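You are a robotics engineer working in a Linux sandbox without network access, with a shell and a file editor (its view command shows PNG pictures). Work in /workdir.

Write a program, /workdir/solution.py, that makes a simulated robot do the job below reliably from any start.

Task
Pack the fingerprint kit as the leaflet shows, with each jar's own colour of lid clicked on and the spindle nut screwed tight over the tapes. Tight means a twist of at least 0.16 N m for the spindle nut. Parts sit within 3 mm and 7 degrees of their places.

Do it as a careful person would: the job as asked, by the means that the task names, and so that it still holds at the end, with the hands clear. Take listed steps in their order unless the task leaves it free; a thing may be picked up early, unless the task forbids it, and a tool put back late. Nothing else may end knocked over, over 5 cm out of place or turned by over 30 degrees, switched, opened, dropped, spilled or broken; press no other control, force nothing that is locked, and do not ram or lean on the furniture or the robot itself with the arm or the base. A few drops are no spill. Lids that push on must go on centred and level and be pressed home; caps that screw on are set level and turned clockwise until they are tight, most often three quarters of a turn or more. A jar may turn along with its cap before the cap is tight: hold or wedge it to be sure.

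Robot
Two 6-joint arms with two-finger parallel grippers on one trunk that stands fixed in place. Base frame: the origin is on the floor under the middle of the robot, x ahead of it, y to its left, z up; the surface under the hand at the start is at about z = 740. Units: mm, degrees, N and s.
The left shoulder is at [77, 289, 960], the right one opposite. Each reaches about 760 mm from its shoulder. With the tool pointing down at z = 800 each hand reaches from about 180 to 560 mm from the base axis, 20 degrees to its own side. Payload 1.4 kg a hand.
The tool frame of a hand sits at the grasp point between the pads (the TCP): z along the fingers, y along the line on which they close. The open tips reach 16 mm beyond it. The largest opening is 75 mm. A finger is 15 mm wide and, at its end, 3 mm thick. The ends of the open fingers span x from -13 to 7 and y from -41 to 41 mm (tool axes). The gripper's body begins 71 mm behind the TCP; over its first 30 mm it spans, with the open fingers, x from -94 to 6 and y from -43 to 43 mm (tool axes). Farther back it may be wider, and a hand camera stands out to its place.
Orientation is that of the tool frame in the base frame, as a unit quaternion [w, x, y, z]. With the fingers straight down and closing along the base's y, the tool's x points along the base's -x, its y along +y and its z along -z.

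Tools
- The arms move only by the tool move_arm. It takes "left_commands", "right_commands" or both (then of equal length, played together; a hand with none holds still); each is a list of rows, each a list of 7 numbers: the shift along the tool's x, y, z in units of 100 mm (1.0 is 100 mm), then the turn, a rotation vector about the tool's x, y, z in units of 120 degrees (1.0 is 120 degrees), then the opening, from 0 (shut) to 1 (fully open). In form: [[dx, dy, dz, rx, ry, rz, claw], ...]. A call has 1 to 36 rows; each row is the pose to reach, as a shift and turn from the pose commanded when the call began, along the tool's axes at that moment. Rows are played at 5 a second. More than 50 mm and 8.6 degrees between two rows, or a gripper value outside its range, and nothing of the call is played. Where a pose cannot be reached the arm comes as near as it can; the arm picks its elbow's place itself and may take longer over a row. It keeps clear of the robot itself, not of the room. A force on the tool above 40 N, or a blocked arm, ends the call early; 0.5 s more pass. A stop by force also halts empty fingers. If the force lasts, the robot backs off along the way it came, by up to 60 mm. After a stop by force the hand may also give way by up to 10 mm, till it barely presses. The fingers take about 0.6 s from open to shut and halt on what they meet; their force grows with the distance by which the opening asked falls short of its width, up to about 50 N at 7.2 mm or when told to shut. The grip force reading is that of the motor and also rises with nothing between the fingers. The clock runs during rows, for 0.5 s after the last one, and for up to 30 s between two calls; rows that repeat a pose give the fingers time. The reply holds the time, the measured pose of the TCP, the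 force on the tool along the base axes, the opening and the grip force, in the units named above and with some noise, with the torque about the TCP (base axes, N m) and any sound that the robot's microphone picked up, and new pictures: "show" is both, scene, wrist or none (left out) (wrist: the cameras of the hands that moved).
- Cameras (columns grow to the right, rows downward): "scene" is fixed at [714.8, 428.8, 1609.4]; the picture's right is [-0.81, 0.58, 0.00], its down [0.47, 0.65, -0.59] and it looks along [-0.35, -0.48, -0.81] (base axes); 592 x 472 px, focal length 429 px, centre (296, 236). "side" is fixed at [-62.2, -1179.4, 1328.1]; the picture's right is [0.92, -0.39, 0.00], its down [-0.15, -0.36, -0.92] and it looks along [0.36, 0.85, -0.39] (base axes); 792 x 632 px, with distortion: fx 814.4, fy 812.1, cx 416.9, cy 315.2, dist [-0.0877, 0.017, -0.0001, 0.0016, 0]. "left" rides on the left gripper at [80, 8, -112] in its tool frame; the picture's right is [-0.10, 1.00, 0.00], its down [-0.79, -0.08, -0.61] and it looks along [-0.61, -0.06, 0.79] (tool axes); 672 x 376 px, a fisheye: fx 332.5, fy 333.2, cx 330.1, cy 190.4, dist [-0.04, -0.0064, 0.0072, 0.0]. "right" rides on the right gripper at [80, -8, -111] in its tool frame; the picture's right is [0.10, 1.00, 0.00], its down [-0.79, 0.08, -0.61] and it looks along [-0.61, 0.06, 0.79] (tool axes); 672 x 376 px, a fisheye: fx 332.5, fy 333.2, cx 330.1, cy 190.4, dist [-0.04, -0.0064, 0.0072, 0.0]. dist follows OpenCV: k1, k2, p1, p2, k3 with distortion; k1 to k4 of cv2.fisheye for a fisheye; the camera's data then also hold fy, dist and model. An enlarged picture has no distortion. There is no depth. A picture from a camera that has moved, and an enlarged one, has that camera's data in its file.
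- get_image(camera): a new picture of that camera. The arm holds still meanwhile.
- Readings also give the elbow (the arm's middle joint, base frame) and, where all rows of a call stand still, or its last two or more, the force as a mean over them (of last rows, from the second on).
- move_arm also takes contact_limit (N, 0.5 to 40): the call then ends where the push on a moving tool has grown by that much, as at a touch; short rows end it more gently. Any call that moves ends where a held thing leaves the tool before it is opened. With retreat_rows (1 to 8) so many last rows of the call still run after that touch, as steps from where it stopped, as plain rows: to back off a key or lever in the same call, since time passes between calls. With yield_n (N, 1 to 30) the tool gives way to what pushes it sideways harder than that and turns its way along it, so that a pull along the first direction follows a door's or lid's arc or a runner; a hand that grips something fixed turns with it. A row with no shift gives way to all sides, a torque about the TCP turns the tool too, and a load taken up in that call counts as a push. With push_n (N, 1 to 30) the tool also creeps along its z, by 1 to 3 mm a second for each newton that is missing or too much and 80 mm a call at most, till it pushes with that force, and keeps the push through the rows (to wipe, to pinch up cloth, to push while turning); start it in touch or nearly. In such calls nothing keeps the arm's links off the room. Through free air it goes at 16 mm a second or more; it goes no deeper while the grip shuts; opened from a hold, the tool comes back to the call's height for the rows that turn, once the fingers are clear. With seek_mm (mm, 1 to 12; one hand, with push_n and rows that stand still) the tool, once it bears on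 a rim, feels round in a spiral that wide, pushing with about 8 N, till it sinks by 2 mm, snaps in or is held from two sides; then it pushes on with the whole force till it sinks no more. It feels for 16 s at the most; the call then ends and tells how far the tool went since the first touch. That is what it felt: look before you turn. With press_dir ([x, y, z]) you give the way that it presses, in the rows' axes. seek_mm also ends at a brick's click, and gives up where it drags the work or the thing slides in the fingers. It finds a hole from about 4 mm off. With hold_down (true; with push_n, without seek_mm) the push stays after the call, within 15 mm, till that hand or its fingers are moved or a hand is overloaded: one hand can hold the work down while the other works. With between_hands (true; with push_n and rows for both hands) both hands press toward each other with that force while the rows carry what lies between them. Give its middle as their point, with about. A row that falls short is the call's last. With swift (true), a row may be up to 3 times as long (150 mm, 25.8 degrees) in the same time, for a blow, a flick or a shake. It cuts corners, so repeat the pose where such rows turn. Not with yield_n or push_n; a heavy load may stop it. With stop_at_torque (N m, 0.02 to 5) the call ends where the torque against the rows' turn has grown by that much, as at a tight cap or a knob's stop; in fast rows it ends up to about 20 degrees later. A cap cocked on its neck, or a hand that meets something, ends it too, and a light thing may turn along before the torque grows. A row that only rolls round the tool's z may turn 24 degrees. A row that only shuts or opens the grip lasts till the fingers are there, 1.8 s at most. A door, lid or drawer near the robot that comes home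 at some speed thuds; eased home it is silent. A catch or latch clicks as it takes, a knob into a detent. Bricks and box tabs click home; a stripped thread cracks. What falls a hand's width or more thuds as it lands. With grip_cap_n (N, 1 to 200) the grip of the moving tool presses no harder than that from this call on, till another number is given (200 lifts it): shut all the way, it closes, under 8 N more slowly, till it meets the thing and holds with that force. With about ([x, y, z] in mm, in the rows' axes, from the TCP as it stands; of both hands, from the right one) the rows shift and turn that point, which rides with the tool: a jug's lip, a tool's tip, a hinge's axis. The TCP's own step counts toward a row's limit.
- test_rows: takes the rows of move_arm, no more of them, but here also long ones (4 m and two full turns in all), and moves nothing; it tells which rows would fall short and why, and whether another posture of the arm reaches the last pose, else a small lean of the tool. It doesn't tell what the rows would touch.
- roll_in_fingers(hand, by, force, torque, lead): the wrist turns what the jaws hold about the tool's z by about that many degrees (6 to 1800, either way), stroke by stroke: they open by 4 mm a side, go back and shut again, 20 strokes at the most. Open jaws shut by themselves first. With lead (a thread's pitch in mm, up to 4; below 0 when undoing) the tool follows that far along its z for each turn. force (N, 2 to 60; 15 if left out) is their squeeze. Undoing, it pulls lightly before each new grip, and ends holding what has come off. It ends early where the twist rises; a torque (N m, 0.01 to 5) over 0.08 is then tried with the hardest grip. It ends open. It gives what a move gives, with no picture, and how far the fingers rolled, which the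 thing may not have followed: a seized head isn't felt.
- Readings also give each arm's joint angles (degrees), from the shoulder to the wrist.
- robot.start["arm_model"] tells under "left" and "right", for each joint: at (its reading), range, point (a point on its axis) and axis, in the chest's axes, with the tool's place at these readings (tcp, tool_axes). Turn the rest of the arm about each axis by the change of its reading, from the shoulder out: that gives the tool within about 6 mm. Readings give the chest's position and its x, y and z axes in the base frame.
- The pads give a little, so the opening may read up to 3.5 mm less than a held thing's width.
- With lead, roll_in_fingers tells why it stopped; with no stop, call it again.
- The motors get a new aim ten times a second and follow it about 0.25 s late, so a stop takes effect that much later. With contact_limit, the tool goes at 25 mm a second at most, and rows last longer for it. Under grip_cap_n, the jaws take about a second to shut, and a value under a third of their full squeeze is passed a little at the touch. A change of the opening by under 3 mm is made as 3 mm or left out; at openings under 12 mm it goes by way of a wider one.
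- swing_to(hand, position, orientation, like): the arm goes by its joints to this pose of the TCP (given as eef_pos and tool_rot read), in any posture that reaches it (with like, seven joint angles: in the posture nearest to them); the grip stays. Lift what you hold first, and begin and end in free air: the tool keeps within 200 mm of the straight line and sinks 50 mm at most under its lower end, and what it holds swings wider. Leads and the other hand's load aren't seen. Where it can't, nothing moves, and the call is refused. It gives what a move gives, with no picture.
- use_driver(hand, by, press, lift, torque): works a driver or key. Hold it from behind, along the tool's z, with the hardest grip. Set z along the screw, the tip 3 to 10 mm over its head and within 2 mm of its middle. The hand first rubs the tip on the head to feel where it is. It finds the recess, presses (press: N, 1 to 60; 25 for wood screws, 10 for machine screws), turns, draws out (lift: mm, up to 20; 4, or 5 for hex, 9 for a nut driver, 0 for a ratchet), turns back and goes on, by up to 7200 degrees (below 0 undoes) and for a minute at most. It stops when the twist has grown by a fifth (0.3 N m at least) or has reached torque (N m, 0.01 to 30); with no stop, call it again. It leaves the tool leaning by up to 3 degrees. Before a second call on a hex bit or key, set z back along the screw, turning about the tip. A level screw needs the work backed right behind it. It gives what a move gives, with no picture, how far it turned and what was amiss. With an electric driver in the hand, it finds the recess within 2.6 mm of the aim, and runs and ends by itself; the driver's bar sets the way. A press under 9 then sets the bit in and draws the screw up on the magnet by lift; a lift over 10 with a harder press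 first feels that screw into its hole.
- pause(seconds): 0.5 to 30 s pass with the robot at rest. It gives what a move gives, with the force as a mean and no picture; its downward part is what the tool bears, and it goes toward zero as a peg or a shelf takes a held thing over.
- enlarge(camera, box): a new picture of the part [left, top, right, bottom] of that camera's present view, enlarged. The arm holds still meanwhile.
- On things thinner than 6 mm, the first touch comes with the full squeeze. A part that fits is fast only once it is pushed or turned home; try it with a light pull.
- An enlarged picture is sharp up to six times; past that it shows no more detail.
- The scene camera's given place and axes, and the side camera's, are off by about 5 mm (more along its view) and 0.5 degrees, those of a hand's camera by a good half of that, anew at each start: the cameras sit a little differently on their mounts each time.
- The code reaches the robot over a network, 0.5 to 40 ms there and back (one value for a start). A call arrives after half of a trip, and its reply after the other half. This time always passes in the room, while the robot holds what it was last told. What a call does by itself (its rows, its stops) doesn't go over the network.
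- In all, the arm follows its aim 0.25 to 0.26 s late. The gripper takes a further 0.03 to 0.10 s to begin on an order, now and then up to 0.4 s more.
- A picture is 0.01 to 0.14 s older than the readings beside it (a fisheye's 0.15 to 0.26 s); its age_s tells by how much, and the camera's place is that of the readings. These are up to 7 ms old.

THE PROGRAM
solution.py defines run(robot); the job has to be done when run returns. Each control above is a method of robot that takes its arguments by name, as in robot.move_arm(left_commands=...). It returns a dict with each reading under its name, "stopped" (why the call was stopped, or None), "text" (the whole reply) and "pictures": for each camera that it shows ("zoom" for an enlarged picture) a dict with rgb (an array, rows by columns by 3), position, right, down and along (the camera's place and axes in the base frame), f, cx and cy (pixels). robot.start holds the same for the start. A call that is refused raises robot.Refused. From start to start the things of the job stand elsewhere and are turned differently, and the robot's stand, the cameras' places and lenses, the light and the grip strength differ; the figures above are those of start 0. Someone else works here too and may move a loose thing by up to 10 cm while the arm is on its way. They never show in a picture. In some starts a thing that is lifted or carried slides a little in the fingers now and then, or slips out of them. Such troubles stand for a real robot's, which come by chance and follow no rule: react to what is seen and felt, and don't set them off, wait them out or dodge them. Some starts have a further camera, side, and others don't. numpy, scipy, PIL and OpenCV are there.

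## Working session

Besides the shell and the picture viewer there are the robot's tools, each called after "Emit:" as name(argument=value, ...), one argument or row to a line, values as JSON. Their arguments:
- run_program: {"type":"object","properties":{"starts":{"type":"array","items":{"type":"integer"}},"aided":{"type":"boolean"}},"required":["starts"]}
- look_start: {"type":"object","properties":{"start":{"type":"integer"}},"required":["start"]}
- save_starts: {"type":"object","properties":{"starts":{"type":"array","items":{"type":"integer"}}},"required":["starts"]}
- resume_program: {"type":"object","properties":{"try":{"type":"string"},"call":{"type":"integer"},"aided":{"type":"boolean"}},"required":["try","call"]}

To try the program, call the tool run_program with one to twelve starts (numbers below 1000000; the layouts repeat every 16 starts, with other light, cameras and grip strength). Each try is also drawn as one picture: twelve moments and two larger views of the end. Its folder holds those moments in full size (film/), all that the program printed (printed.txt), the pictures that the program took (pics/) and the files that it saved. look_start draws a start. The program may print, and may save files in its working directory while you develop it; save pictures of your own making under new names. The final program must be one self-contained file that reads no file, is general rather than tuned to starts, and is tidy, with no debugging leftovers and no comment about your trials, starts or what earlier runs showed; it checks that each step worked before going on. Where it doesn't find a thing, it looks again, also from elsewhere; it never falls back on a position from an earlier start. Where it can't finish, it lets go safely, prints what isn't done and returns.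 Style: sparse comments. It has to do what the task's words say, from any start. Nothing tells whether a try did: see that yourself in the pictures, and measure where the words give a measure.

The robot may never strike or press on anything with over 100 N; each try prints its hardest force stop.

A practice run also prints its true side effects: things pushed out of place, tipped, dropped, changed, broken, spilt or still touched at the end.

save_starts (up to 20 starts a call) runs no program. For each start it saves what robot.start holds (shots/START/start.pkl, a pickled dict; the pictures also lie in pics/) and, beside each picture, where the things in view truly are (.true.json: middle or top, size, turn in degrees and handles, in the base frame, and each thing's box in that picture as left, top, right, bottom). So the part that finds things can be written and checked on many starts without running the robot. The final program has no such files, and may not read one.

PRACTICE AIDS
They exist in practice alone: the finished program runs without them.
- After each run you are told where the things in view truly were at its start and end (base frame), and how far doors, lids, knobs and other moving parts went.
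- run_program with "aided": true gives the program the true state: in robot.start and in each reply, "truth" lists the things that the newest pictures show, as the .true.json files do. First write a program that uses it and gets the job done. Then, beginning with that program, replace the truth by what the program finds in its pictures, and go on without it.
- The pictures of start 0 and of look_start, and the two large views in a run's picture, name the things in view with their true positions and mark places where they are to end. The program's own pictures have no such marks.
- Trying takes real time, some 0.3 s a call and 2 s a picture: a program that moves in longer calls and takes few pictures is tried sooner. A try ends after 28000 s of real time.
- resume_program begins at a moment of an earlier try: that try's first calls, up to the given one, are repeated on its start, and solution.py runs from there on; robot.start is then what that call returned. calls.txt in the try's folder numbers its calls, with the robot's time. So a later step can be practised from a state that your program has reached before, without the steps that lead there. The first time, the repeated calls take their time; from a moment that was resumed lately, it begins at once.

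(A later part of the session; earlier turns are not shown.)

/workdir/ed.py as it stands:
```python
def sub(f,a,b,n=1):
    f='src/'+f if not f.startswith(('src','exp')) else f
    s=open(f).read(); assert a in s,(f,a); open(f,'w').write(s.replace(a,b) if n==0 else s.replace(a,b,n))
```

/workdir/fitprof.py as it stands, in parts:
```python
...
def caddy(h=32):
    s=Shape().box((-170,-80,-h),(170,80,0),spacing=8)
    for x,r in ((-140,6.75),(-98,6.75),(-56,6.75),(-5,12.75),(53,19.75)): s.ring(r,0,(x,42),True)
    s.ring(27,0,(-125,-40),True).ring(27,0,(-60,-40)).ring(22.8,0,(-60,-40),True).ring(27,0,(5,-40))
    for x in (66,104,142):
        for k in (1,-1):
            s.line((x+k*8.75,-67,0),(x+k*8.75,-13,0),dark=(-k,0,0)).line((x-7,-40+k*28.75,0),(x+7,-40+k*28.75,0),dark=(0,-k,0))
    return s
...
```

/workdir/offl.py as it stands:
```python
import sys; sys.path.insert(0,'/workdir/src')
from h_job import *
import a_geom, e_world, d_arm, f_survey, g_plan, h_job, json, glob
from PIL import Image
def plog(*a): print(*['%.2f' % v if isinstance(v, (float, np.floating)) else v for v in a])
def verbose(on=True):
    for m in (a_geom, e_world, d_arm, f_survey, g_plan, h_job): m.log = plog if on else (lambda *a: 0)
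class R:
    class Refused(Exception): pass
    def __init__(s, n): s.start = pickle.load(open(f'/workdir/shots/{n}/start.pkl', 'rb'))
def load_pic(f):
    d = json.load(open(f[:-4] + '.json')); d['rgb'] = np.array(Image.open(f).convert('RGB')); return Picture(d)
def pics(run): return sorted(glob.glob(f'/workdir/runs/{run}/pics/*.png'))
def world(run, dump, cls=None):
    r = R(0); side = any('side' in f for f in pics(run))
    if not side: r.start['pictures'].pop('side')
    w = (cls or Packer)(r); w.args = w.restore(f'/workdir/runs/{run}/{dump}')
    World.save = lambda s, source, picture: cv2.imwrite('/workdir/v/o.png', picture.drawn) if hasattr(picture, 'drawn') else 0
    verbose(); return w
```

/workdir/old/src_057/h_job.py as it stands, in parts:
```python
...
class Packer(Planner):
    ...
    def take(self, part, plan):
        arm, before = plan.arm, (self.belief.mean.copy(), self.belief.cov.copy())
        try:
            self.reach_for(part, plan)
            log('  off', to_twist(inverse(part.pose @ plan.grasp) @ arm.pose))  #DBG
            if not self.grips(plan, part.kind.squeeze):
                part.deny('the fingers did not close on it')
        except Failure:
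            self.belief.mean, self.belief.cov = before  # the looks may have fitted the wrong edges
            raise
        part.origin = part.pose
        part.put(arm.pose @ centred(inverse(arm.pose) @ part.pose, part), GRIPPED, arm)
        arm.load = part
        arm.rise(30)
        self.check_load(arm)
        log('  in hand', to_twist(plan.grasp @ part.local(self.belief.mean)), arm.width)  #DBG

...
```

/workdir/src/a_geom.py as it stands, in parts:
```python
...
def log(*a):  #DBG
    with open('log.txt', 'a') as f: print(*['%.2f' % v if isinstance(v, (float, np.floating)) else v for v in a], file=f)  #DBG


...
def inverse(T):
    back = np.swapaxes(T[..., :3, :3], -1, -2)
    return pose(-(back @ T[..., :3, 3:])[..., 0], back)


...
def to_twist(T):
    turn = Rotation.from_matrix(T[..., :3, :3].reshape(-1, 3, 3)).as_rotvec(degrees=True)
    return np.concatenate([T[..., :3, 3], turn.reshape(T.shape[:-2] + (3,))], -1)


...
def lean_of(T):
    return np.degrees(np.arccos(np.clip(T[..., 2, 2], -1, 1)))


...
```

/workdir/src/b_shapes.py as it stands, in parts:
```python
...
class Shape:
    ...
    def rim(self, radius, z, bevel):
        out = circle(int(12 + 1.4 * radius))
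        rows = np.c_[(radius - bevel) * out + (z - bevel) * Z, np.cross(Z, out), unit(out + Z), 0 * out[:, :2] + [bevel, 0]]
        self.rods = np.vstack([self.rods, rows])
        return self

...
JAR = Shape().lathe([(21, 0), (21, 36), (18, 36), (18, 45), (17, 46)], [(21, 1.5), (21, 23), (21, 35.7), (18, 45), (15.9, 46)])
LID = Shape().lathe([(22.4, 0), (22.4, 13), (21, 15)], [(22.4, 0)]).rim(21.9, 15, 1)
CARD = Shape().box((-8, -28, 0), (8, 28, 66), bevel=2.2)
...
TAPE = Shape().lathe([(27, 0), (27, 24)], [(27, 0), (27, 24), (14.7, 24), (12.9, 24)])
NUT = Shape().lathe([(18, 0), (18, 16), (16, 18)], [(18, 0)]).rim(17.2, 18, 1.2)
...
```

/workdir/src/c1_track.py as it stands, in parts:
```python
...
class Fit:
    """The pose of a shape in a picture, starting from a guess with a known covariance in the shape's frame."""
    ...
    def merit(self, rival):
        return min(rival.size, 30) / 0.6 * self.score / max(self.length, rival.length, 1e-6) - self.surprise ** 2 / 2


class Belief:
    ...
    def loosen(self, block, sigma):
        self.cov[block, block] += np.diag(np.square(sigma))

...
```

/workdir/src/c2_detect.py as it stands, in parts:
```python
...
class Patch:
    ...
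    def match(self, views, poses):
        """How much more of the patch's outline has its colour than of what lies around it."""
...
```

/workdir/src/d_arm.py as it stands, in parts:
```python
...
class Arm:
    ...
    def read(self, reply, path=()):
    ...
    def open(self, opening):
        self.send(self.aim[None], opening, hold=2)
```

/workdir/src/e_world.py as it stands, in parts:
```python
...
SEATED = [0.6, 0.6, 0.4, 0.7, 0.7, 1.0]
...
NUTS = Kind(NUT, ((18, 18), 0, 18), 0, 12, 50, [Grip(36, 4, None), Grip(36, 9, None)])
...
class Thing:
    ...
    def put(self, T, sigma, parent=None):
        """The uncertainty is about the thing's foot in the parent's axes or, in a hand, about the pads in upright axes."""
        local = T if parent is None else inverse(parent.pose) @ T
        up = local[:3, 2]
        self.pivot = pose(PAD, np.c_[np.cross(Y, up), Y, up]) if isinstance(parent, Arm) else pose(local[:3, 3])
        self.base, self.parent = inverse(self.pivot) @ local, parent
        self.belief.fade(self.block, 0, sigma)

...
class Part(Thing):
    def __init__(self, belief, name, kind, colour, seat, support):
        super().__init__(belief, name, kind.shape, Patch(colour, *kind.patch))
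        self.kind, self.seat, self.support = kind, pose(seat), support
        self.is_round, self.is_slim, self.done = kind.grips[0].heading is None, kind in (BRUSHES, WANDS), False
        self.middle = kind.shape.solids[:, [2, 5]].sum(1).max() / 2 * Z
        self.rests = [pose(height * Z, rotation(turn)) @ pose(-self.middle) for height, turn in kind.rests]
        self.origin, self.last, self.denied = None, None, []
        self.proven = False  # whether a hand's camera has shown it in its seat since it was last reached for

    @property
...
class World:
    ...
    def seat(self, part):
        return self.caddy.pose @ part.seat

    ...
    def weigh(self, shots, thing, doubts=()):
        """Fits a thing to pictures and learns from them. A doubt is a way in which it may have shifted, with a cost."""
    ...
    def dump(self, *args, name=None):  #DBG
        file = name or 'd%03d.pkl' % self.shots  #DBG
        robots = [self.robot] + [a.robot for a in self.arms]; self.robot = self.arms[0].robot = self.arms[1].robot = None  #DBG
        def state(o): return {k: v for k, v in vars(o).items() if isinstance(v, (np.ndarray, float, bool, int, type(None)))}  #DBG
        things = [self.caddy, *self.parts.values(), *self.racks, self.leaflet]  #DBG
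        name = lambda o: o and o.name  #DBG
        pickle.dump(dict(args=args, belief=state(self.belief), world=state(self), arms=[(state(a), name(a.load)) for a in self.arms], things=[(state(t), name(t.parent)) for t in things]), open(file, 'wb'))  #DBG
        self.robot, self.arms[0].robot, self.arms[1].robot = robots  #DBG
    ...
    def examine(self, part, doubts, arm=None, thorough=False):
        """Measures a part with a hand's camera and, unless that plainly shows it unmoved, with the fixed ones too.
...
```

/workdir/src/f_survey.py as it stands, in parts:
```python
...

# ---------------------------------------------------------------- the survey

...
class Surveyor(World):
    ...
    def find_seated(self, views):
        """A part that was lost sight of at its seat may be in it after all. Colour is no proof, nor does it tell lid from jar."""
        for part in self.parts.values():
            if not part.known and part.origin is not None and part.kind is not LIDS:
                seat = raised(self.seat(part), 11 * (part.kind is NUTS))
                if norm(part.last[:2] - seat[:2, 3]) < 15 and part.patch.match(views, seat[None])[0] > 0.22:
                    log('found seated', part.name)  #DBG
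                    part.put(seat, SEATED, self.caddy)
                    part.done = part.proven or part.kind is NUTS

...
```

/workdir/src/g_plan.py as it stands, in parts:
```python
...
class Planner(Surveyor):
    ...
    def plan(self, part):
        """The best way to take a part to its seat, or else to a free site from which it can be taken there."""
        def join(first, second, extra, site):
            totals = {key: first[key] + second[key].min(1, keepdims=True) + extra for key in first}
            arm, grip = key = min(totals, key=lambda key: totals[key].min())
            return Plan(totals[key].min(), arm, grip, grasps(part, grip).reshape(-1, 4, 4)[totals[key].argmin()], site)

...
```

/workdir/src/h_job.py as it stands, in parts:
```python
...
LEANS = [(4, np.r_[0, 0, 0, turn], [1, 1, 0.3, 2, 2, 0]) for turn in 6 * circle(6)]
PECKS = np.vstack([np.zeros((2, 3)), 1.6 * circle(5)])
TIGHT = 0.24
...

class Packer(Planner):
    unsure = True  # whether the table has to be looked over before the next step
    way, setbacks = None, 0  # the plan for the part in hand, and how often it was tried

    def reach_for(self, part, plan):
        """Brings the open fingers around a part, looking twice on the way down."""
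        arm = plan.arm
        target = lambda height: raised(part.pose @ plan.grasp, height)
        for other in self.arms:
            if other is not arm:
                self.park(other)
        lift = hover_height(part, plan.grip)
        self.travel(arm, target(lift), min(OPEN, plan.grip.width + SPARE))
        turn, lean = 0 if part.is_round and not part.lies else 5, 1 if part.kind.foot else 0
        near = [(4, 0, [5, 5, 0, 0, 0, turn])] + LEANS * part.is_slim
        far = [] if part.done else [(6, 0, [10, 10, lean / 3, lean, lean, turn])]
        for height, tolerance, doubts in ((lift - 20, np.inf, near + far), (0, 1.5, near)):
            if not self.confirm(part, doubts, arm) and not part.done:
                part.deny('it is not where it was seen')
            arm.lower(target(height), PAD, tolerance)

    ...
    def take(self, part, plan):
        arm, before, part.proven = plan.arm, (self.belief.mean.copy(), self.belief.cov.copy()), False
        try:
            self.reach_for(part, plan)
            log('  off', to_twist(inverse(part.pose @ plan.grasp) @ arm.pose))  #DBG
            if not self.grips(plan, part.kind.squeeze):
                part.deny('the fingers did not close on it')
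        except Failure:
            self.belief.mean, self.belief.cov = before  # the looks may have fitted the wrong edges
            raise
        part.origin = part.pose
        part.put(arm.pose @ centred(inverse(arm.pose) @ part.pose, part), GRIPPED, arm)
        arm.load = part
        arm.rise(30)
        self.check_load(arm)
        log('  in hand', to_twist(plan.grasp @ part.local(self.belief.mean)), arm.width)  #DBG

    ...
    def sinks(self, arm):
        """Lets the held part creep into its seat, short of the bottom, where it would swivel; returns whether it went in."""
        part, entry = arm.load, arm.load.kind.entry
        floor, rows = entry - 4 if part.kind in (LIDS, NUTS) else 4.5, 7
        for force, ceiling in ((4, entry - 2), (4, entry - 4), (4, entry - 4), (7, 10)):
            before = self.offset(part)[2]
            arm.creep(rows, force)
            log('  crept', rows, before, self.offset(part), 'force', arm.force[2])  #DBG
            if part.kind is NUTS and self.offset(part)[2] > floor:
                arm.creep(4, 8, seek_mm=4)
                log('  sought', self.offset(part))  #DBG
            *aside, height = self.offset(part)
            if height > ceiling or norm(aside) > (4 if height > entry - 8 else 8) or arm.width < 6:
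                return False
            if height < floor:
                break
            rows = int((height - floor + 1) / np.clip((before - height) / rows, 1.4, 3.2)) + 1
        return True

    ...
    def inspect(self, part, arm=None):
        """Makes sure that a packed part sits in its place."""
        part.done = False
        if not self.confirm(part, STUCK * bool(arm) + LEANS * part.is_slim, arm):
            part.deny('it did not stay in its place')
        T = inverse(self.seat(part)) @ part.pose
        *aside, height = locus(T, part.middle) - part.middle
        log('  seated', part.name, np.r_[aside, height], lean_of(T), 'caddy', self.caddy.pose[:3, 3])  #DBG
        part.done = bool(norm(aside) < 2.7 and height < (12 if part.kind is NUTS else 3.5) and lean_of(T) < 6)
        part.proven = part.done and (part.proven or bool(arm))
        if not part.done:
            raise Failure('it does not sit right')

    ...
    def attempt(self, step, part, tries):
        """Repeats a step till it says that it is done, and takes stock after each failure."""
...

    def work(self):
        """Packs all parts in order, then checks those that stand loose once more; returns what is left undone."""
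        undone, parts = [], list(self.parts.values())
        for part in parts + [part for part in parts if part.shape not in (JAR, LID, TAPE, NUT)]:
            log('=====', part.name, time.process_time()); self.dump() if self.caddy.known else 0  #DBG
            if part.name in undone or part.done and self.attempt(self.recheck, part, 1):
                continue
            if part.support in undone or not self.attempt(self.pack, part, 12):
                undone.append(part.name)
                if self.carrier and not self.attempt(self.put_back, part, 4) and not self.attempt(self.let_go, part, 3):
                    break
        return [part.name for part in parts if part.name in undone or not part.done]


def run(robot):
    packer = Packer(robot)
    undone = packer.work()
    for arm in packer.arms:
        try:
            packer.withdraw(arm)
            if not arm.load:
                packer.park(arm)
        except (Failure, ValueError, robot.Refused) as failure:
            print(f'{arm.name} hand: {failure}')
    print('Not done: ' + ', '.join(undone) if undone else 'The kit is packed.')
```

View /workdir/v/m.png

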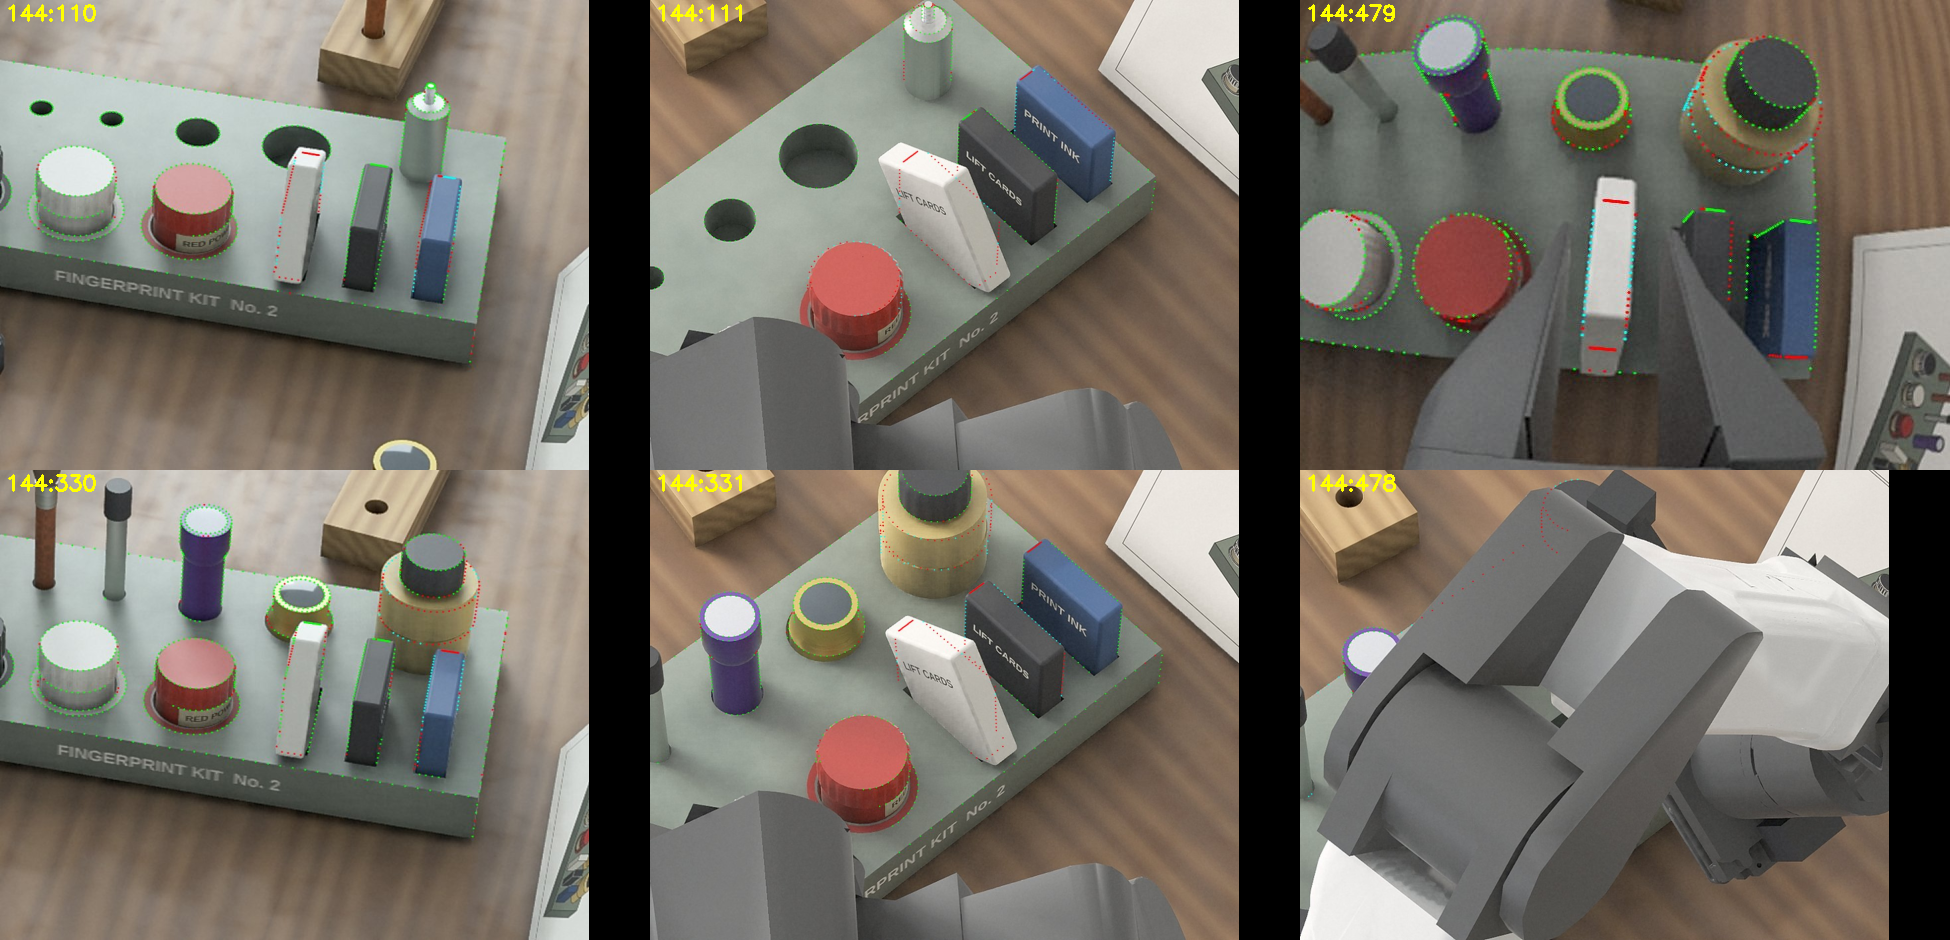

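```bash
cd /workdir && grep -h "FAILURE" runs/0{51,52,53,55,57,69}_start*/printed.txt runs/0{51,52,53,55,57,69}_start*/log.txt 2>/dev/null | sed 's/^FAILURE //' | sort | uniq -c | sort -rn | head -50; ls runs/069_start144 | grep -v -E 'pkl|jpg'; cat pt.sh
```

```text
     26 upper tape its place is out of reach 
     15 upper tape the way there is blocked 
      7 upper tape it is not to be seen 
      6 black cards the fingers did not close on it 
      4 upper tape the arm was stopped on its way down 
      4 upper tape the arm was stopped on its way 
      4 black jar it is not where it was seen 
      2 white cards its place is out of reach 
      2 spindle nut row 1 steps farther than a row can; nothing moved 
      2 spindle nut it does not screw down tight 
      2 red jar it does not go in 
      2 lower tape it is not where it was seen 
      2 loupe it is not where it was seen 
      2 inner brush the way there is blocked 
      2 black cards the hand does not get to its place 
      2 black cards it does not sit right 
      1 white jar the arm was stopped on its way 
      1 white jar it is not where it was seen 
      1 white jar it has slipped out of the fingers 
      1 upper tape no grip reaches it 
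      1 upper tape it is not where it was seen 
      1 upper tape it has slipped out of the fingers 
      1 upper tape it did not stay where it was put 
      1 upper tape it did not stay in its place 
      1 torch it has slipped out of the fingers 
      1 spindle nut it does not go in 
      1 red lid it is not where it was seen 
      1 red jar it is not where it was seen 
      1 red jar it has slipped out of the fingers 
      1 outer brush the caddy is not where it was seen 
      1 outer brush it does not sit right 
      1 lower tape the arm was stopped on its way 
      1 loupe it has slipped out of the fingers 
      1 inner brush it does not sit right 
      1 ink box it is not where it was seen 
      1 ink box it does not sit right 
      1 black lid it is not where it was seen 
      1 black cards the arm was stopped on its way down 
      1 black cards the arm was stopped on its way 
calls.txt
film
film.png
log.txt
pics
printed.txt
solution.py
#!/bin/bash
# pt.sh run_start 'part' [-v] : the log of one part
f=runs/$1/log.txt
if [ "$3" = -v ]; then
awk -v p="===== $2" -v n="$2" 'index($0,"=====")==1{on=index($0,p)==1} on && (substr($0,1,6)!="      " || index($0,n) || index($0," caddy "))' $f | grep -v "REPLY {.truth\|joints allow\|REPLY {.stops so\|^direct" | cut -c1-140
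else awk -v p="===== $2" 'index($0,"=====")==1{on=index($0,p)==1} on' $f | grep -v "REPLY {.truth\|joints allow\|^      \|REPLY {'stops so\|^direct\|^   shot\|^found\|travel" | cut -c1-150; fi
```

```bash
cd /workdir && cat > t72.py <<'E'
import glob,re,numpy as np,collections
res=collections.defaultdict(list)
for f in sorted(glob.glob('runs/0[56]*_start*/log.txt')):
    if int(f[5:8]) not in (51,52,53,55,57,69): continue
    part=None;seq=[]
    for l in open(f):
        if l.startswith('====='): part=' '.join(l.split()[1:-1]); seq=[]
        m=re.match(r'  crept (\d+) (\S+) \[(.*)\] force (\S+)',l)
        if m: seq.append([float(x) for x in m[3].split()])
        if l.startswith('  RIM') or l.startswith('FAILURE'): seq=[]
        if l.startswith('  seated') and seq:
            res[part].append((len(seq),np.hypot(*seq[-1][:2]),seq[-1][2],f[5:17],l.strip()[:70])); seq=[]
for p,v in res.items():
    a=np.array([x[:3] for x in v]); print(p,len(v),'n creeps',np.bincount(a[:,0].astype(int)),'lat p50/p95/max',np.percentile(a[:,1],[50,95,100]).round(1),'h',np.percentile(a[:,2],[50,95,100]).round(1))
    for x in v:
        if p!='spindle nut' and (x[2]>4.5 or x[1]>3.5): print('     ',x[0],round(x[1],1),*x[2:])
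E
python3 t72.py
```

```text
black jar 56 n creeps [ 0 10 44  2] lat p50/p95/max [0.8 1.4 1.7] h [2.8 3.9 4.4]
white jar 56 n creeps [ 0 10 46] lat p50/p95/max [0.7 1.2 1.3] h [2.9 4.3 4.3]
red jar 56 n creeps [ 0 10 46] lat p50/p95/max [0.7 1.3 1.6] h [2.9 4.4 4.5]
white cards 56 n creeps [ 0  3 53] lat p50/p95/max [0.6 1.1 1.6] h [2.4 3.7 4.5]
black cards 57 n creeps [ 0  4 52  0  1] lat p50/p95/max [0.7 1.4 2.1] h [2.3 4.3 7. ]
      4 2.1 6.97 057_start190 seated black cards [-4.71 -0.62 12.99] 0.99 caddy [404.48 -65.52 774.1
ink box 57 n creeps [ 0  1 55  1] lat p50/p95/max [0.7 1.2 1.3] h [2.7 3.6 4.3]
lower tape 56 n creeps [ 0  0 55  1] lat p50/p95/max [0.9 1.6 2. ] h [0.8 3.6 4.1]
upper tape 55 n creeps [ 0  0 53  2] lat p50/p95/max [0.6 1.5 1.7] h [1.7 3.9 4.3]
spindle nut 55 n creeps [ 0 54  1] lat p50/p95/max [0.6 1.  1.8] h [ 5.2 10.  10.8]
torch 55 n creeps [ 0  8 47] lat p50/p95/max [0.5 1.5 2.2] h [2.4 3.9 4.2]
loupe 55 n creeps [ 0  3 51  1] lat p50/p95/max [0.7 1.3 1.7] h [2.4 3.6 3.9]
outer brush 56 n creeps [ 0 12 42  2] lat p50/p95/max [0.8 1.6 2.2] h [3.2 4.1 4.5]
inner brush 56 n creeps [ 0 12 39  5] lat p50/p95/max [0.6 1.6 1.9] h [3.2 4.3 4.5]
wand 55 n creeps [ 0  7 45  3] lat p50/p95/max [0.7 1.5 3.2] h [2.7 4.1 4.4]
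```

```bash
cd /workdir && cp -r src old/src_071 && python3 - <<'E'
from ed import sub
sub('h_job.py', """PECKS = np.vstack""", """TIPS = [(5, np.array([0, 7, 11, 24, 0, 0]) * [1, way, 1, way, 1, 1], [0.5, 1.5, 1.5, 4, 1, 1]) for way in (1, -1)]
PECKS = np.vstack""")
sub('h_job.py', """        near = [(4, 0, [5, 5, 0, 0, 0, turn])] + LEANS * part.is_slim
""", """        near = [(4, 0, [5, 5, 0, 0, 0, turn])] + askew(part)
""")
sub('h_job.py', """class Packer(Planner):""", """def askew(part):
    \"\"\"The ways in which a part may stand askew in its hole: a slim one leans, and a pack tips over the rim.\"\"\"
    return LEANS if part.is_slim else TIPS * (not part.is_round and part.parent is not None)


class Packer(Planner):""")
sub('h_job.py', "STUCK * bool(arm) + LEANS * part.is_slim, arm)", "STUCK * bool(arm) + askew(part), arm)")
sub('h_job.py', """        arm, before, part.proven = plan.arm, (self.belief.mean.copy(), self.belief.cov.copy()), False
""", """        arm, before = plan.arm, (self.belief.mean.copy(), self.belief.cov.copy())
""")
sub('h_job.py', """        part.proven = part.done and (part.proven or bool(arm))
""", "")
sub('e_world.py', """        self.proven = False  # whether a hand's camera has shown it in its seat since it was last reached for
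""", "")
sub('f_survey.py', "part.done = part.proven or part.kind is NUTS", "part.done = part.kind is NUTS")
sub('h_job.py', "(4, entry - 4), (7, 10)):", "(4, entry - 4), (7, floor + 1.5)):")
sub('h_job.py', "norm(aside) > (4 if height > entry - 8 else 8) or", "norm(aside) > 4 or")
s=open('src/h_job.py').read()
a=s.index('    def work(self):'); b=s.index('def run(robot):')
s=s[:a]+'''    def stays(self, part):
        return part.done and (part.shape in (JAR, LID, TAPE, NUT) or self.attempt(self.recheck, part, 1))

    def work(self):
        """Packs all parts in order, then checks those that stand loose, and packs anew what has shifted."""
        for _ in range(4):
            due = [part for part in self.parts.values() if part.name not in self.given_up and not self.stays(part)]
            log('===== checked', time.process_time())  #DBG
            for part in due:
                log('=====', part.name, time.process_time()); self.dump() if self.caddy.known else 0  #DBG
                if part.support in self.given_up or not self.attempt(self.pack, part, 12):
                    self.given_up += (part.name,)
                    if self.carrier and not self.attempt(self.put_back, part, 4) and not self.attempt(self.let_go, part, 3):
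                        return
            if not due:
                return


'''+s[b:]
s=s.replace('''    undone = packer.work()
''','''    packer.work()
''').replace('''    print('Not done: ''','''    undone = [part.name for part in packer.parts.values() if part.name in packer.given_up or not part.done]
    print('Not done: ''').replace('''    way, setbacks = None, 0  # the plan for the part in hand, and how often it was tried
''','''    way, setbacks = None, 0  # the plan for the part in hand, and how often it was tried
    given_up = ()
''')
open('src/h_job.py','w').write(s)
E
grep -n "proven" src/*.py; ls runs/071_start144/pics/*.png | sed 's/.*\///' | sort -n | sed -n '1,22p' | tr '\n' ' '; echo; ls runs/071_start144/pics/*.png | sed 's/.*\///' | sort -n | tail -22 | tr '\n' ' '; ls runs/071_start144/*.pkl | sed 's/.*\///' | tail -32 | tr '\n' ' '
```

```text
303_scene.png 304_side.png 305_left.png 306_right.png 309_zoom.png 310_zoom.png 311_zoom.png 312_zoom.png 313_zoom.png 314_zoom.png 315_zoom.png 316_zoom.png 317_zoom.png 318_zoom.png 319_zoom.png 320_zoom.png 321_zoom.png 322_zoom.png 325_scene.png 326_side.png 327_zoom.png 328_zoom.png 
1172_zoom.png 1173_zoom.png 1175_right.png 1176_zoom.png 1177_zoom.png 1186_right.png 1187_zoom.png 1188_zoom.png 1191_zoom.png 1192_zoom.png 1193_zoom.png 1194_zoom.png 1195_zoom.png 1196_zoom.png 1197_zoom.png 1198_zoom.png 1199_zoom.png 1200_zoom.png 1201_zoom.png 1202_zoom.png 1203_zoom.png 1204_zoom.png fits.pkl h146.pkl h177.pkl h178.pkl h179.pkl h183.pkl h184.pkl h185.pkl h189.pkl h222.pkl h223.pkl h224.pkl h296.pkl h297.pkl h298.pkl h302.pkl h303.pkl h306.pkl h312.pkl h313.pkl h314.pkl h318.pkl h321.pkl h322.pkl h326.pkl h327.pkl h328.pkl h468.pkl h471.pkl h472.pkl h473.pkl h476.pkl 
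```

```bash
cd /workdir && cat > t73.py <<'E'
from offl import *
run='071_start144'
def feed(w,nums):
    files=[glob.glob(f'/workdir/runs/{run}/pics/{n}_*.png')[0] for n in nums]
    it=iter(files)
    w.snap=lambda s: load_pic(next(it)); w.zoom=lambda *a: load_pic(next(it))
for dump,nums,arm in (('d109.pkl',[321,322],None),('d481.pkl',[1186,1187,1188],1)):
    w=world(run,dump); p=w.parts['white cards']; p.put(w.seat(p),SEATED,w.caddy); feed(w,nums)
    try: w.inspect(p, None if arm is None else w.arms[arm])
    except Failure as f: print('->',f)
    print(to_twist(inverse(w.seat(p))@p.pose) if p.known else None)
E
python3 t73.py | grep -v "^      .*\(jar\|lid\|tape\|ink\|black cards\|torch\|loupe\|nut\)"
```

```text
      scene caddy ok share 0.95 n 431 of 456 sur 0.17 [ 0. -0.  0. -0.  0.  0.]
      side caddy ok share 0.87 n 242 of 278 sur 0.17 [ 0.  0. -0. -0.  0. -0.]
      scene white cards NO share 0.76 n 51 of 66 sur 5.47 [-0.37  2.16  1.24 -1.76  0.06  0.83]
      side white cards NO share 0.24 n 16 of 66 sur 0.79 [ 0.18 -0.    0.02  0.03  0.45 -0.32]
    DOUBT white cards scene+side share [0.76 0.24] [0.9 1. ] merit -3.08 29.03 [ -0.59  -8.62   9.07 -31.11  -0.49   0.24]
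  seated white cards [-0.48  2.48  8.98] 30.27 caddy [381.49 -31.26 774.26]
-> it does not sit right
[ -0.29 -14.15  13.48 -30.26  -0.29   0.21]
      right caddy ok share 0.96 n 169 of 177 sur 0.30 [-0.   -0.    0.01 -0.    0.    0.  ]
      right white cards ok share 0.40 n 32 of 80 sur 1.31 [ 0.   -0.28 -0.05  0.23  0.02 -1.18]
      scene caddy ok share 0.97 n 142 of 146 sur 0.27 [ 0.  0. -0. -0.  0.  0.]
      side caddy NO share 0.25 n 4 of 16 sur 0.06 [-0. -0.  0.  0.  0.  0.]
      right white cards ok share 0.40 n 32 of 80 sur 1.32 [ 0.   -0.28 -0.05  0.22  0.01 -1.18]
  colour 0.41 share [0.4] [80]
  seated white cards [ 0.01 -0.41 -0.05] 0.22 caddy [381.48 -32.98 774.2 ]
[-0.   -0.28 -0.05  0.22  0.02 -1.18]
```

```bash
cd /workdir && cat >> t73.py <<'E'
print('--------')
for ang,y,z in ((10,3,4),(17,5,7),(24,7,11),(30,14,13),(-10,-3,4),(-17,-5,7),(-24,-7,11),(-30,-14,13)):
    w=world(run,'d481.pkl'); verbose(False); p=w.parts['white cards']; p.put(w.seat(p),SEATED,w.caddy)
    pic=load_pic(glob.glob(f'/workdir/runs/{run}/pics/1186_*.png')[0]); arm=w.arms[1]
    w.weigh([(arm,pic)],w.caddy)
    w.belief.mean[p.block]+=[0,y,z,ang,0,0]; w.belief.loosen(p.block,[0.5,2.5,1.5,4,1,1])
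    f=w.weigh([(arm,pic)],p)[0]
    print(ang,'share %.2f n %d merit %.1f sur %.1f'%(f.share,f.count,f.merit(f),f.surprise),to_twist(inverse(w.seat(p))@p.pose))
    cv2.imwrite(f'v/k{ang}.png',pic.drawn[100:450,350:650])
cv2.imwrite('v/m.png',np.vstack([np.hstack([cv2.imread(f'v/k{s*a}.png') for a in (10,17,24,30)]) for s in (1,-1)]))
E
python3 t73.py | sed -n '/------/,$p'
```

```text
--------
10 share 0.57 n 46 merit 9.0 sur 1.1 [-0.02  1.69  3.6  11.57  0.01 -1.3 ]
17 share 0.70 n 76 merit 10.3 sur 1.2 [-0.01  6.05  7.53 15.91  0.17 -1.54]
24 share 0.61 n 80 merit 6.6 sur 2.4 [-0.11 11.9  10.43 21.49  0.33 -1.61]
30 share 0.65 n 86 merit 8.4 sur 2.5 [ 0.29 19.34 12.69 31.94  0.01 -1.67]
-10 share 0.81 n 84 merit 18.2 sur 1.8 [ -0.79  -2.31   3.28 -11.45   0.83  -1.57]
-17 share 0.80 n 106 merit -10.1 sur 7.2 [ -0.26 -17.37  13.52 -28.95   0.48  -1.32]
-24 share 0.81 n 110 merit 3.2 sur 5.1 [ -0.34 -17.88  14.13 -30.63   0.57  -1.3 ]
-30 share 0.78 n 105 merit 11.5 sur 2.4 [ -0.37 -18.85  13.74 -33.78   0.51  -1.16]
```

View /workdir/v/m.png

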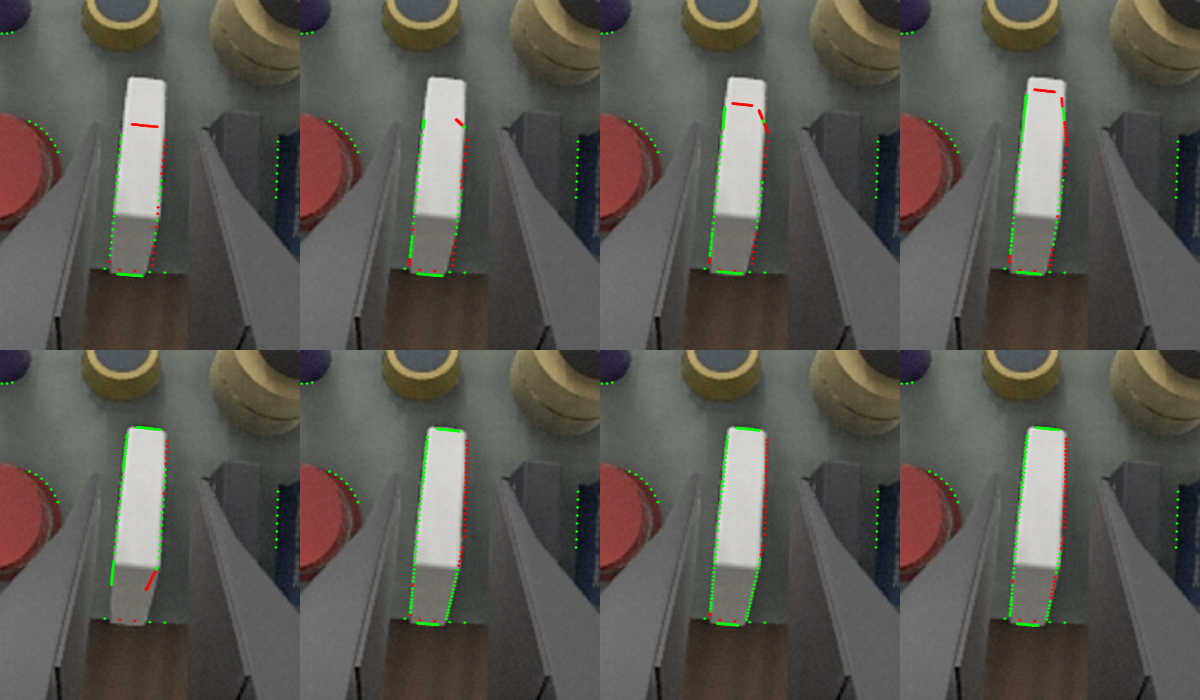

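View /workdir/runs/071_start144/film.png

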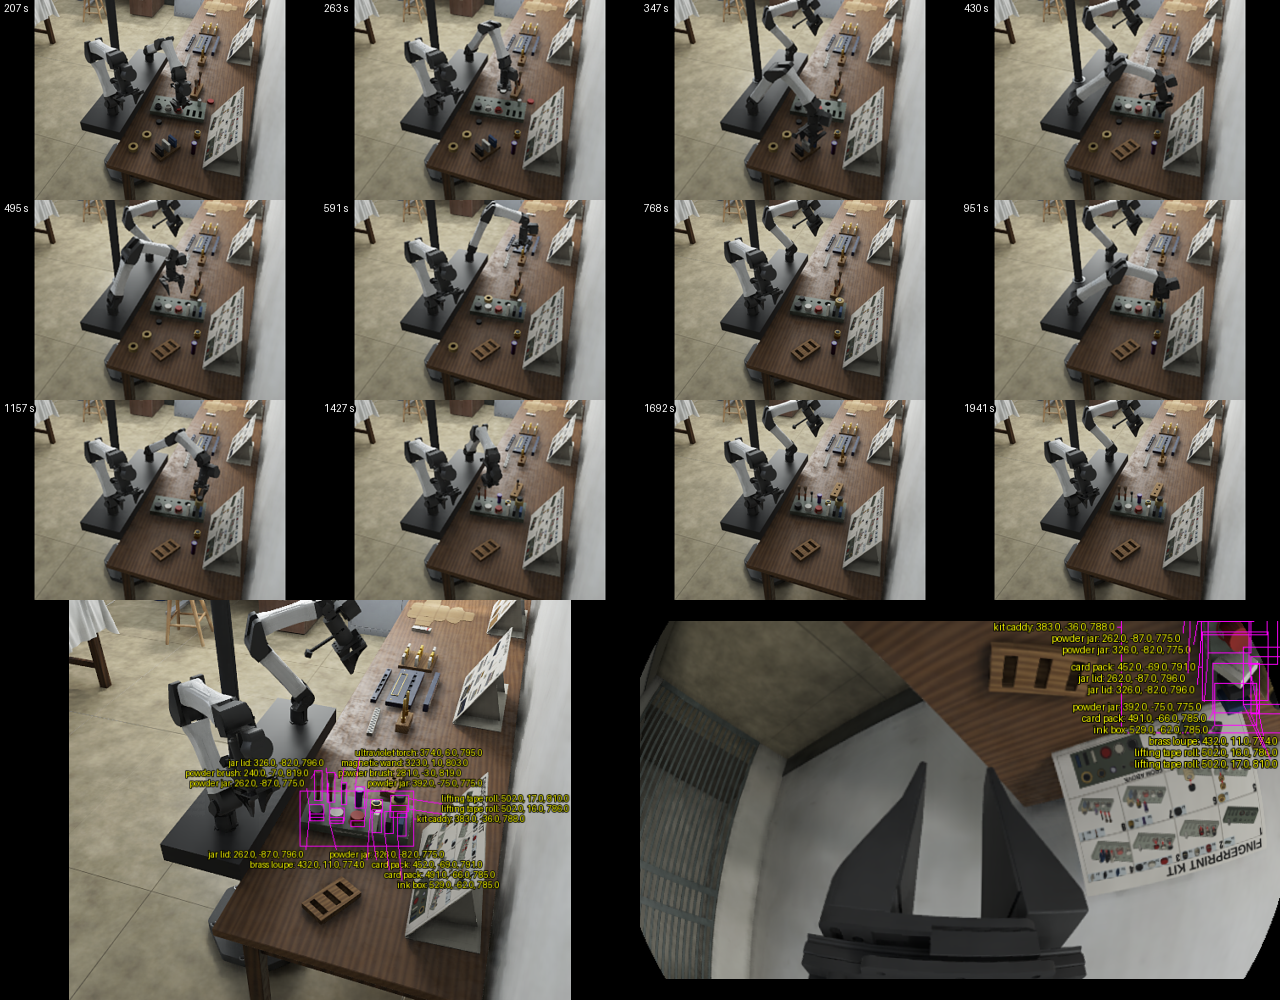

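```bash
cd /workdir && python3 - <<'E'
from ed import sub
sub('h_job.py', "np.array([0, 7, 11, 24, 0, 0]) * [1, way, 1, way, 1, 1], [0.5, 1.5, 1.5, 4, 1, 1])", "[0, 14 * way, 13.5, 30 * way, 0, 0], [0.5, 3, 1, 3, 1, 1])")
E
python3 t73.py | grep -v "^      .*\(jar\|lid\|tape\|ink\|black cards\|torch\|loupe\|nut\)" | sed '/------/,$d'
cat > t74.py <<'E'
# false alarms of TIPS: replay the final rechecks of cards in past runs
from offl import *
import re
for d in sorted(glob.glob('/workdir/runs/0[56][579]_start*')):
    run=os.path.basename(d) if 0 else d.split('/')[-1]
    if run[:3] not in ('055','057','069'): continue
    files=sorted(pics(run),key=lambda f:int(f.split('/')[-1].split('_')[0]))
    dumps=sorted(glob.glob(d+'/d*.pkl'),key=lambda f:int(f.split('/')[-1][1:-4]))
    n=2 if any('side' in f for f in files) else 1
    out=[]
    for k,name in enumerate(('white cards','black cards','ink box')):
        try:
            w=world(run,dumps[-7].split('/')[-1]); verbose(False); p=w.parts[name]
            it=iter(files[-8*n+k*n:]); w.zoom=lambda *a: load_pic(next(it))
            fits=w.examine(p,askew(p))[0]
            out.append('%s %s %s %.1f'%(name,np.round([f.share for f in fits],2),'SHIFTED' if fits[0].shifted else '',lean_of(p.pose)))
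        except Exception as e: out.append(repr(e))
    print(run,out,flush=True)
E
python3 t74.py
```

```text
      scene caddy ok share 0.95 n 431 of 456 sur 0.17 [ 0. -0.  0. -0.  0.  0.]
      side caddy ok share 0.87 n 242 of 278 sur 0.17 [ 0.  0. -0. -0.  0. -0.]
      scene white cards NO share 0.76 n 51 of 66 sur 5.47 [-0.37  2.16  1.24 -1.76  0.06  0.83]
      side white cards NO share 0.24 n 16 of 66 sur 0.79 [ 0.18 -0.    0.02  0.03  0.45 -0.32]
    DOUBT white cards scene+side share [0.76 0.24] [0.95 1.  ] merit -3.08 49.19 [ -0.64 -14.52  13.85 -30.55   0.07   0.09]
  seated white cards [-0.62  2.37  9.16] 30.47 caddy [381.49 -31.26 774.25]
-> it does not sit right
[ -0.59 -14.37  13.71 -30.47  -0.02   0.1 ]
      right caddy ok share 0.96 n 169 of 177 sur 0.30 [-0.   -0.    0.01 -0.    0.    0.  ]
      right white cards ok share 0.40 n 32 of 80 sur 1.31 [ 0.   -0.28 -0.05  0.23  0.02 -1.18]
      scene caddy ok share 0.97 n 142 of 146 sur 0.27 [ 0.  0. -0. -0.  0.  0.]
      side caddy NO share 0.25 n 4 of 16 sur 0.06 [-0. -0.  0.  0.  0.  0.]
      right white cards ok share 0.40 n 32 of 80 sur 1.32 [ 0.   -0.28 -0.05  0.22  0.01 -1.18]
  colour 0.41 share [0.4] [80]
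  seated white cards [ 0.01 -0.41 -0.05] 0.22 caddy [381.48 -32.98 774.2 ]
[-0.   -0.28 -0.05  0.22  0.02 -1.18]
055_start177 ['white cards [1.   0.92]  0.2', 'black cards [0.83 0.98]  0.2', 'ink box [0.8  0.95]  0.1']
055_start178 ['white cards [1. 1.]  0.5', 'black cards [0.79 0.88]  0.7', 'ink box [1.   0.94]  0.2']
055_start179 ['white cards [0.98 1.  ]  0.3', 'black cards [0.65 0.97]  0.5', 'ink box [0.86 0.59]  0.4']
055_start180 ['white cards [0.97 1.  ]  0.2', 'black cards [0.95 0.86]  0.1', 'ink box [0.98 0.94]  0.2']
055_start181 ['white cards [0.98 1.  ]  0.2', 'black cards [0.98 1.  ]  0.2', 'ink box [0.98 1.  ]  0.4']
055_start182 ['white cards [0.94 0.  ]  0.0', 'black cards [0.79 0.  ]  0.4', 'ink box [0.96 0.  ]  0.1']
055_start183 ['white cards [0.91 1.  ]  0.3', 'black cards [0.95 1.  ]  0.5', 'ink box [0.97 0.94]  0.3']
055_start184 ['white cards [0.89 0.  ]  0.2', 'black cards [0.93 0.  ]  0.5', 'ink box [1. 0.]  0.8']
055_start185 ['white cards [0.95 1.  ]  0.5', 'black cards [0.88 0.94]  0.5', 'ink box [0.69 0.58]  0.6']
055_start186 ['white cards [0.91 0.  ]  0.4', 'black cards [0.97 0.  ]  0.4', 'ink box [0.97 0.  ]  1.0']
055_start187 ['white cards [1. 0.]  0.1', 'black cards [0.52 0.88]  0.1', 'ink box [0.86 0.67]  1.1']
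055_start189 ['white cards [0.92 0.94]  0.3', 'black cards [0.58 0.84]  0.1', 'ink box [0.67 0.59]  0.3']
057_start188 ['white cards [0.97 0.98]  0.8', 'black cards [0.73 0.86]  0.3', 'ink box [0.98 0.86]  0.6']
057_start190 ['white cards [1.   0.53]  0.5', 'black cards [0.36 0.33]  0.9', 'ink box [0.78 0.68]  0.3']
057_start191 ['white cards [0.98 0.98]  0.5', 'black cards [0.62 1.  ]  1.0', 'ink box [0.88 0.83]  0.8']
057_start192 ['white cards [0.94 0.  ]  0.2', 'black cards [0.97 0.  ]  0.3', 'ink box [0.88 0.  ]  0.4']
057_start193 ['white cards [0.98 1.  ]  0.2', 'black cards [0.97 0.98]  0.2', 'ink box [0.82 0.7 ]  0.9']
057_start194 ['white cards [0.92 1.  ]  0.3', 'black cards [0.43 0.72]  1.2', 'ink box [0.98 0.94]  0.6']
057_start195 ['white cards [1. 1.]  0.6', 'black cards [0.89 0.98]  1.2', 'ink box [0.63 0.5 ]  0.4']
057_start196 ['white cards [1.   0.86]  0.3', 'black cards [0.79 0.74]  0.3', 'ink box [1.   0.68]  0.7']
057_start197 ['white cards [0.97 0.8 ]  0.1', 'black cards [0.97 0.85]  0.2', 'ink box [0.85 0.78]  0.2']
057_start198 ['white cards [0.98 0.  ]  0.3', 'black cards [0.95 0.  ]  0.7', 'ink box [0.62 0.  ]  0.3']
057_start199 ['white cards [1. 1.]  0.2', 'black cards [0.69 0.88]  0.3', 'ink box [0.79 0.5 ]  0.5']
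057_start200 ['white cards [0.95 0.43]  0.4', 'black cards [0.45 0.69]  1.2', 'ink box [0.76 0.39]  0.8']
069_start142 ['white cards [0.93 0.94]  0.2', 'black cards [0.   0.67]  1.0', 'ink box [0.   0.81]  0.4']
069_start144 ['white cards [0.95 1.  ]  0.1', 'black cards [0.91 0.91]  0.4', 'ink box [0.95 0.89]  0.0']
069_start151 ['white cards [1.   0.95]  0.3', 'black cards [0.9  0.95]  0.4', 'ink box [0.77 0.97]  0.6']
069_start190 ['white cards [0.91 0.98]  0.3', 'black cards [0.97 0.86]  1.0', 'ink box [0.76 0.62]  0.2']
069_start204 ['white cards [1. 1.]  0.4', 'black cards [0.83 0.97]  0.5', 'ink box [0.77 0.93]  1.3']
069_start210 ['white cards [0.88 0.98]  0.6', 'black cards [0.63 0.82]  1.3', 'ink box [0.98 0.71]  0.7']
```

```bash
cd /workdir && cat > t75.py <<'E'
from offl import *
run='071_start144'
w=world(run,'d481.pkl'); p=w.parts['white cards']; p.put(w.seat(p),SEATED,w.caddy)
it=iter([glob.glob(f'/workdir/runs/{run}/pics/{n}_*.png')[0] for n in (1186,1187,1188)])
w.snap=lambda s: load_pic(next(it)); w.zoom=lambda *a: load_pic(next(it))
orig=Fit.merit
def merit(s,r):
    m=orig(s,r)
    if s.shape is CARD and s.size: print('   merit %.1f share %.2f size %d len %.1f score %.1f sur %.1f good %s'%(m,s.share,s.size,s.length,s.score,s.surprise,s.good), to_twist(inverse(r.guess)@s.pose))
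    return m
Fit.merit=merit
verbose(False)
w.inspect(p,w.arms[1])
E
python3 t75.py
```

```text
   merit 3.7 share 0.65 size 40 len 5.4 score 0.4 sur 0.4 good True [-0.01  0.    0.01  0.01  0.    0.  ]
   merit 9.9 share 0.40 size 80 len 11.8 score 2.5 sur 1.3 good True [ 0.   -0.28 -0.05  0.23  0.02 -1.18]
   merit 8.0 share 0.71 size 80 len 12.1 score 2.8 sur 2.7 good True [-0.68  1.25  7.64 -5.4   0.88 -1.82]
   merit 6.3 share 0.64 size 80 len 12.6 score 2.1 sur 2.1 good True [-0.2   0.76 12.99 -3.77  0.54 -1.79]
   merit 7.0 share 0.63 size 80 len 12.8 score 2.1 sur 1.6 good True [-0.49  0.18 16.04 -3.16  0.82 -1.73]
   merit 9.0 share 0.65 size 100 len 12.9 score 2.5 sur 1.2 good True [-0.15  0.48 21.27 -1.52  0.44 -1.68]
   merit 10.0 share 0.66 size 123 len 14.5 score 3.5 sur 2.0 good True [ 0.23 18.48 13.12 30.99  0.09 -1.65]
   merit 13.6 share 0.80 size 135 len 15.2 score 4.7 sur 2.0 good True [ -0.34 -18.48  13.92 -32.57   0.5   -1.19]
   merit 9.9 share 0.40 size 80 len 11.8 score 2.5 sur 1.3 good True [ 0.   -0.28 -0.05  0.22  0.01 -1.18]
   merit 8.0 share 0.71 size 80 len 12.1 score 2.8 sur 2.7 good True [-0.68  1.27  7.69 -5.35  0.88 -1.82]
   merit 6.2 share 0.64 size 80 len 12.6 score 2.1 sur 2.1 good True [-0.19  0.75 13.02 -3.78  0.54 -1.8 ]
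   merit 7.0 share 0.63 size 80 len 12.8 score 2.1 sur 1.6 good True [-0.48  0.2  16.09 -3.12  0.81 -1.73]
   merit 9.3 share 0.53 size 100 len 13.7 score 2.7 sur 1.2 good True [-0.23  0.57 21.37 -1.32  0.58 -1.59]
   merit 10.5 share 0.66 size 123 len 14.5 score 3.6 sur 1.9 good True [ 0.23 18.45 13.12 30.94  0.08 -1.64]
   merit 13.6 share 0.80 size 135 len 15.2 score 4.7 sur 2.0 good True [ -0.34 -18.47  13.92 -32.54   0.5   -1.19]
```

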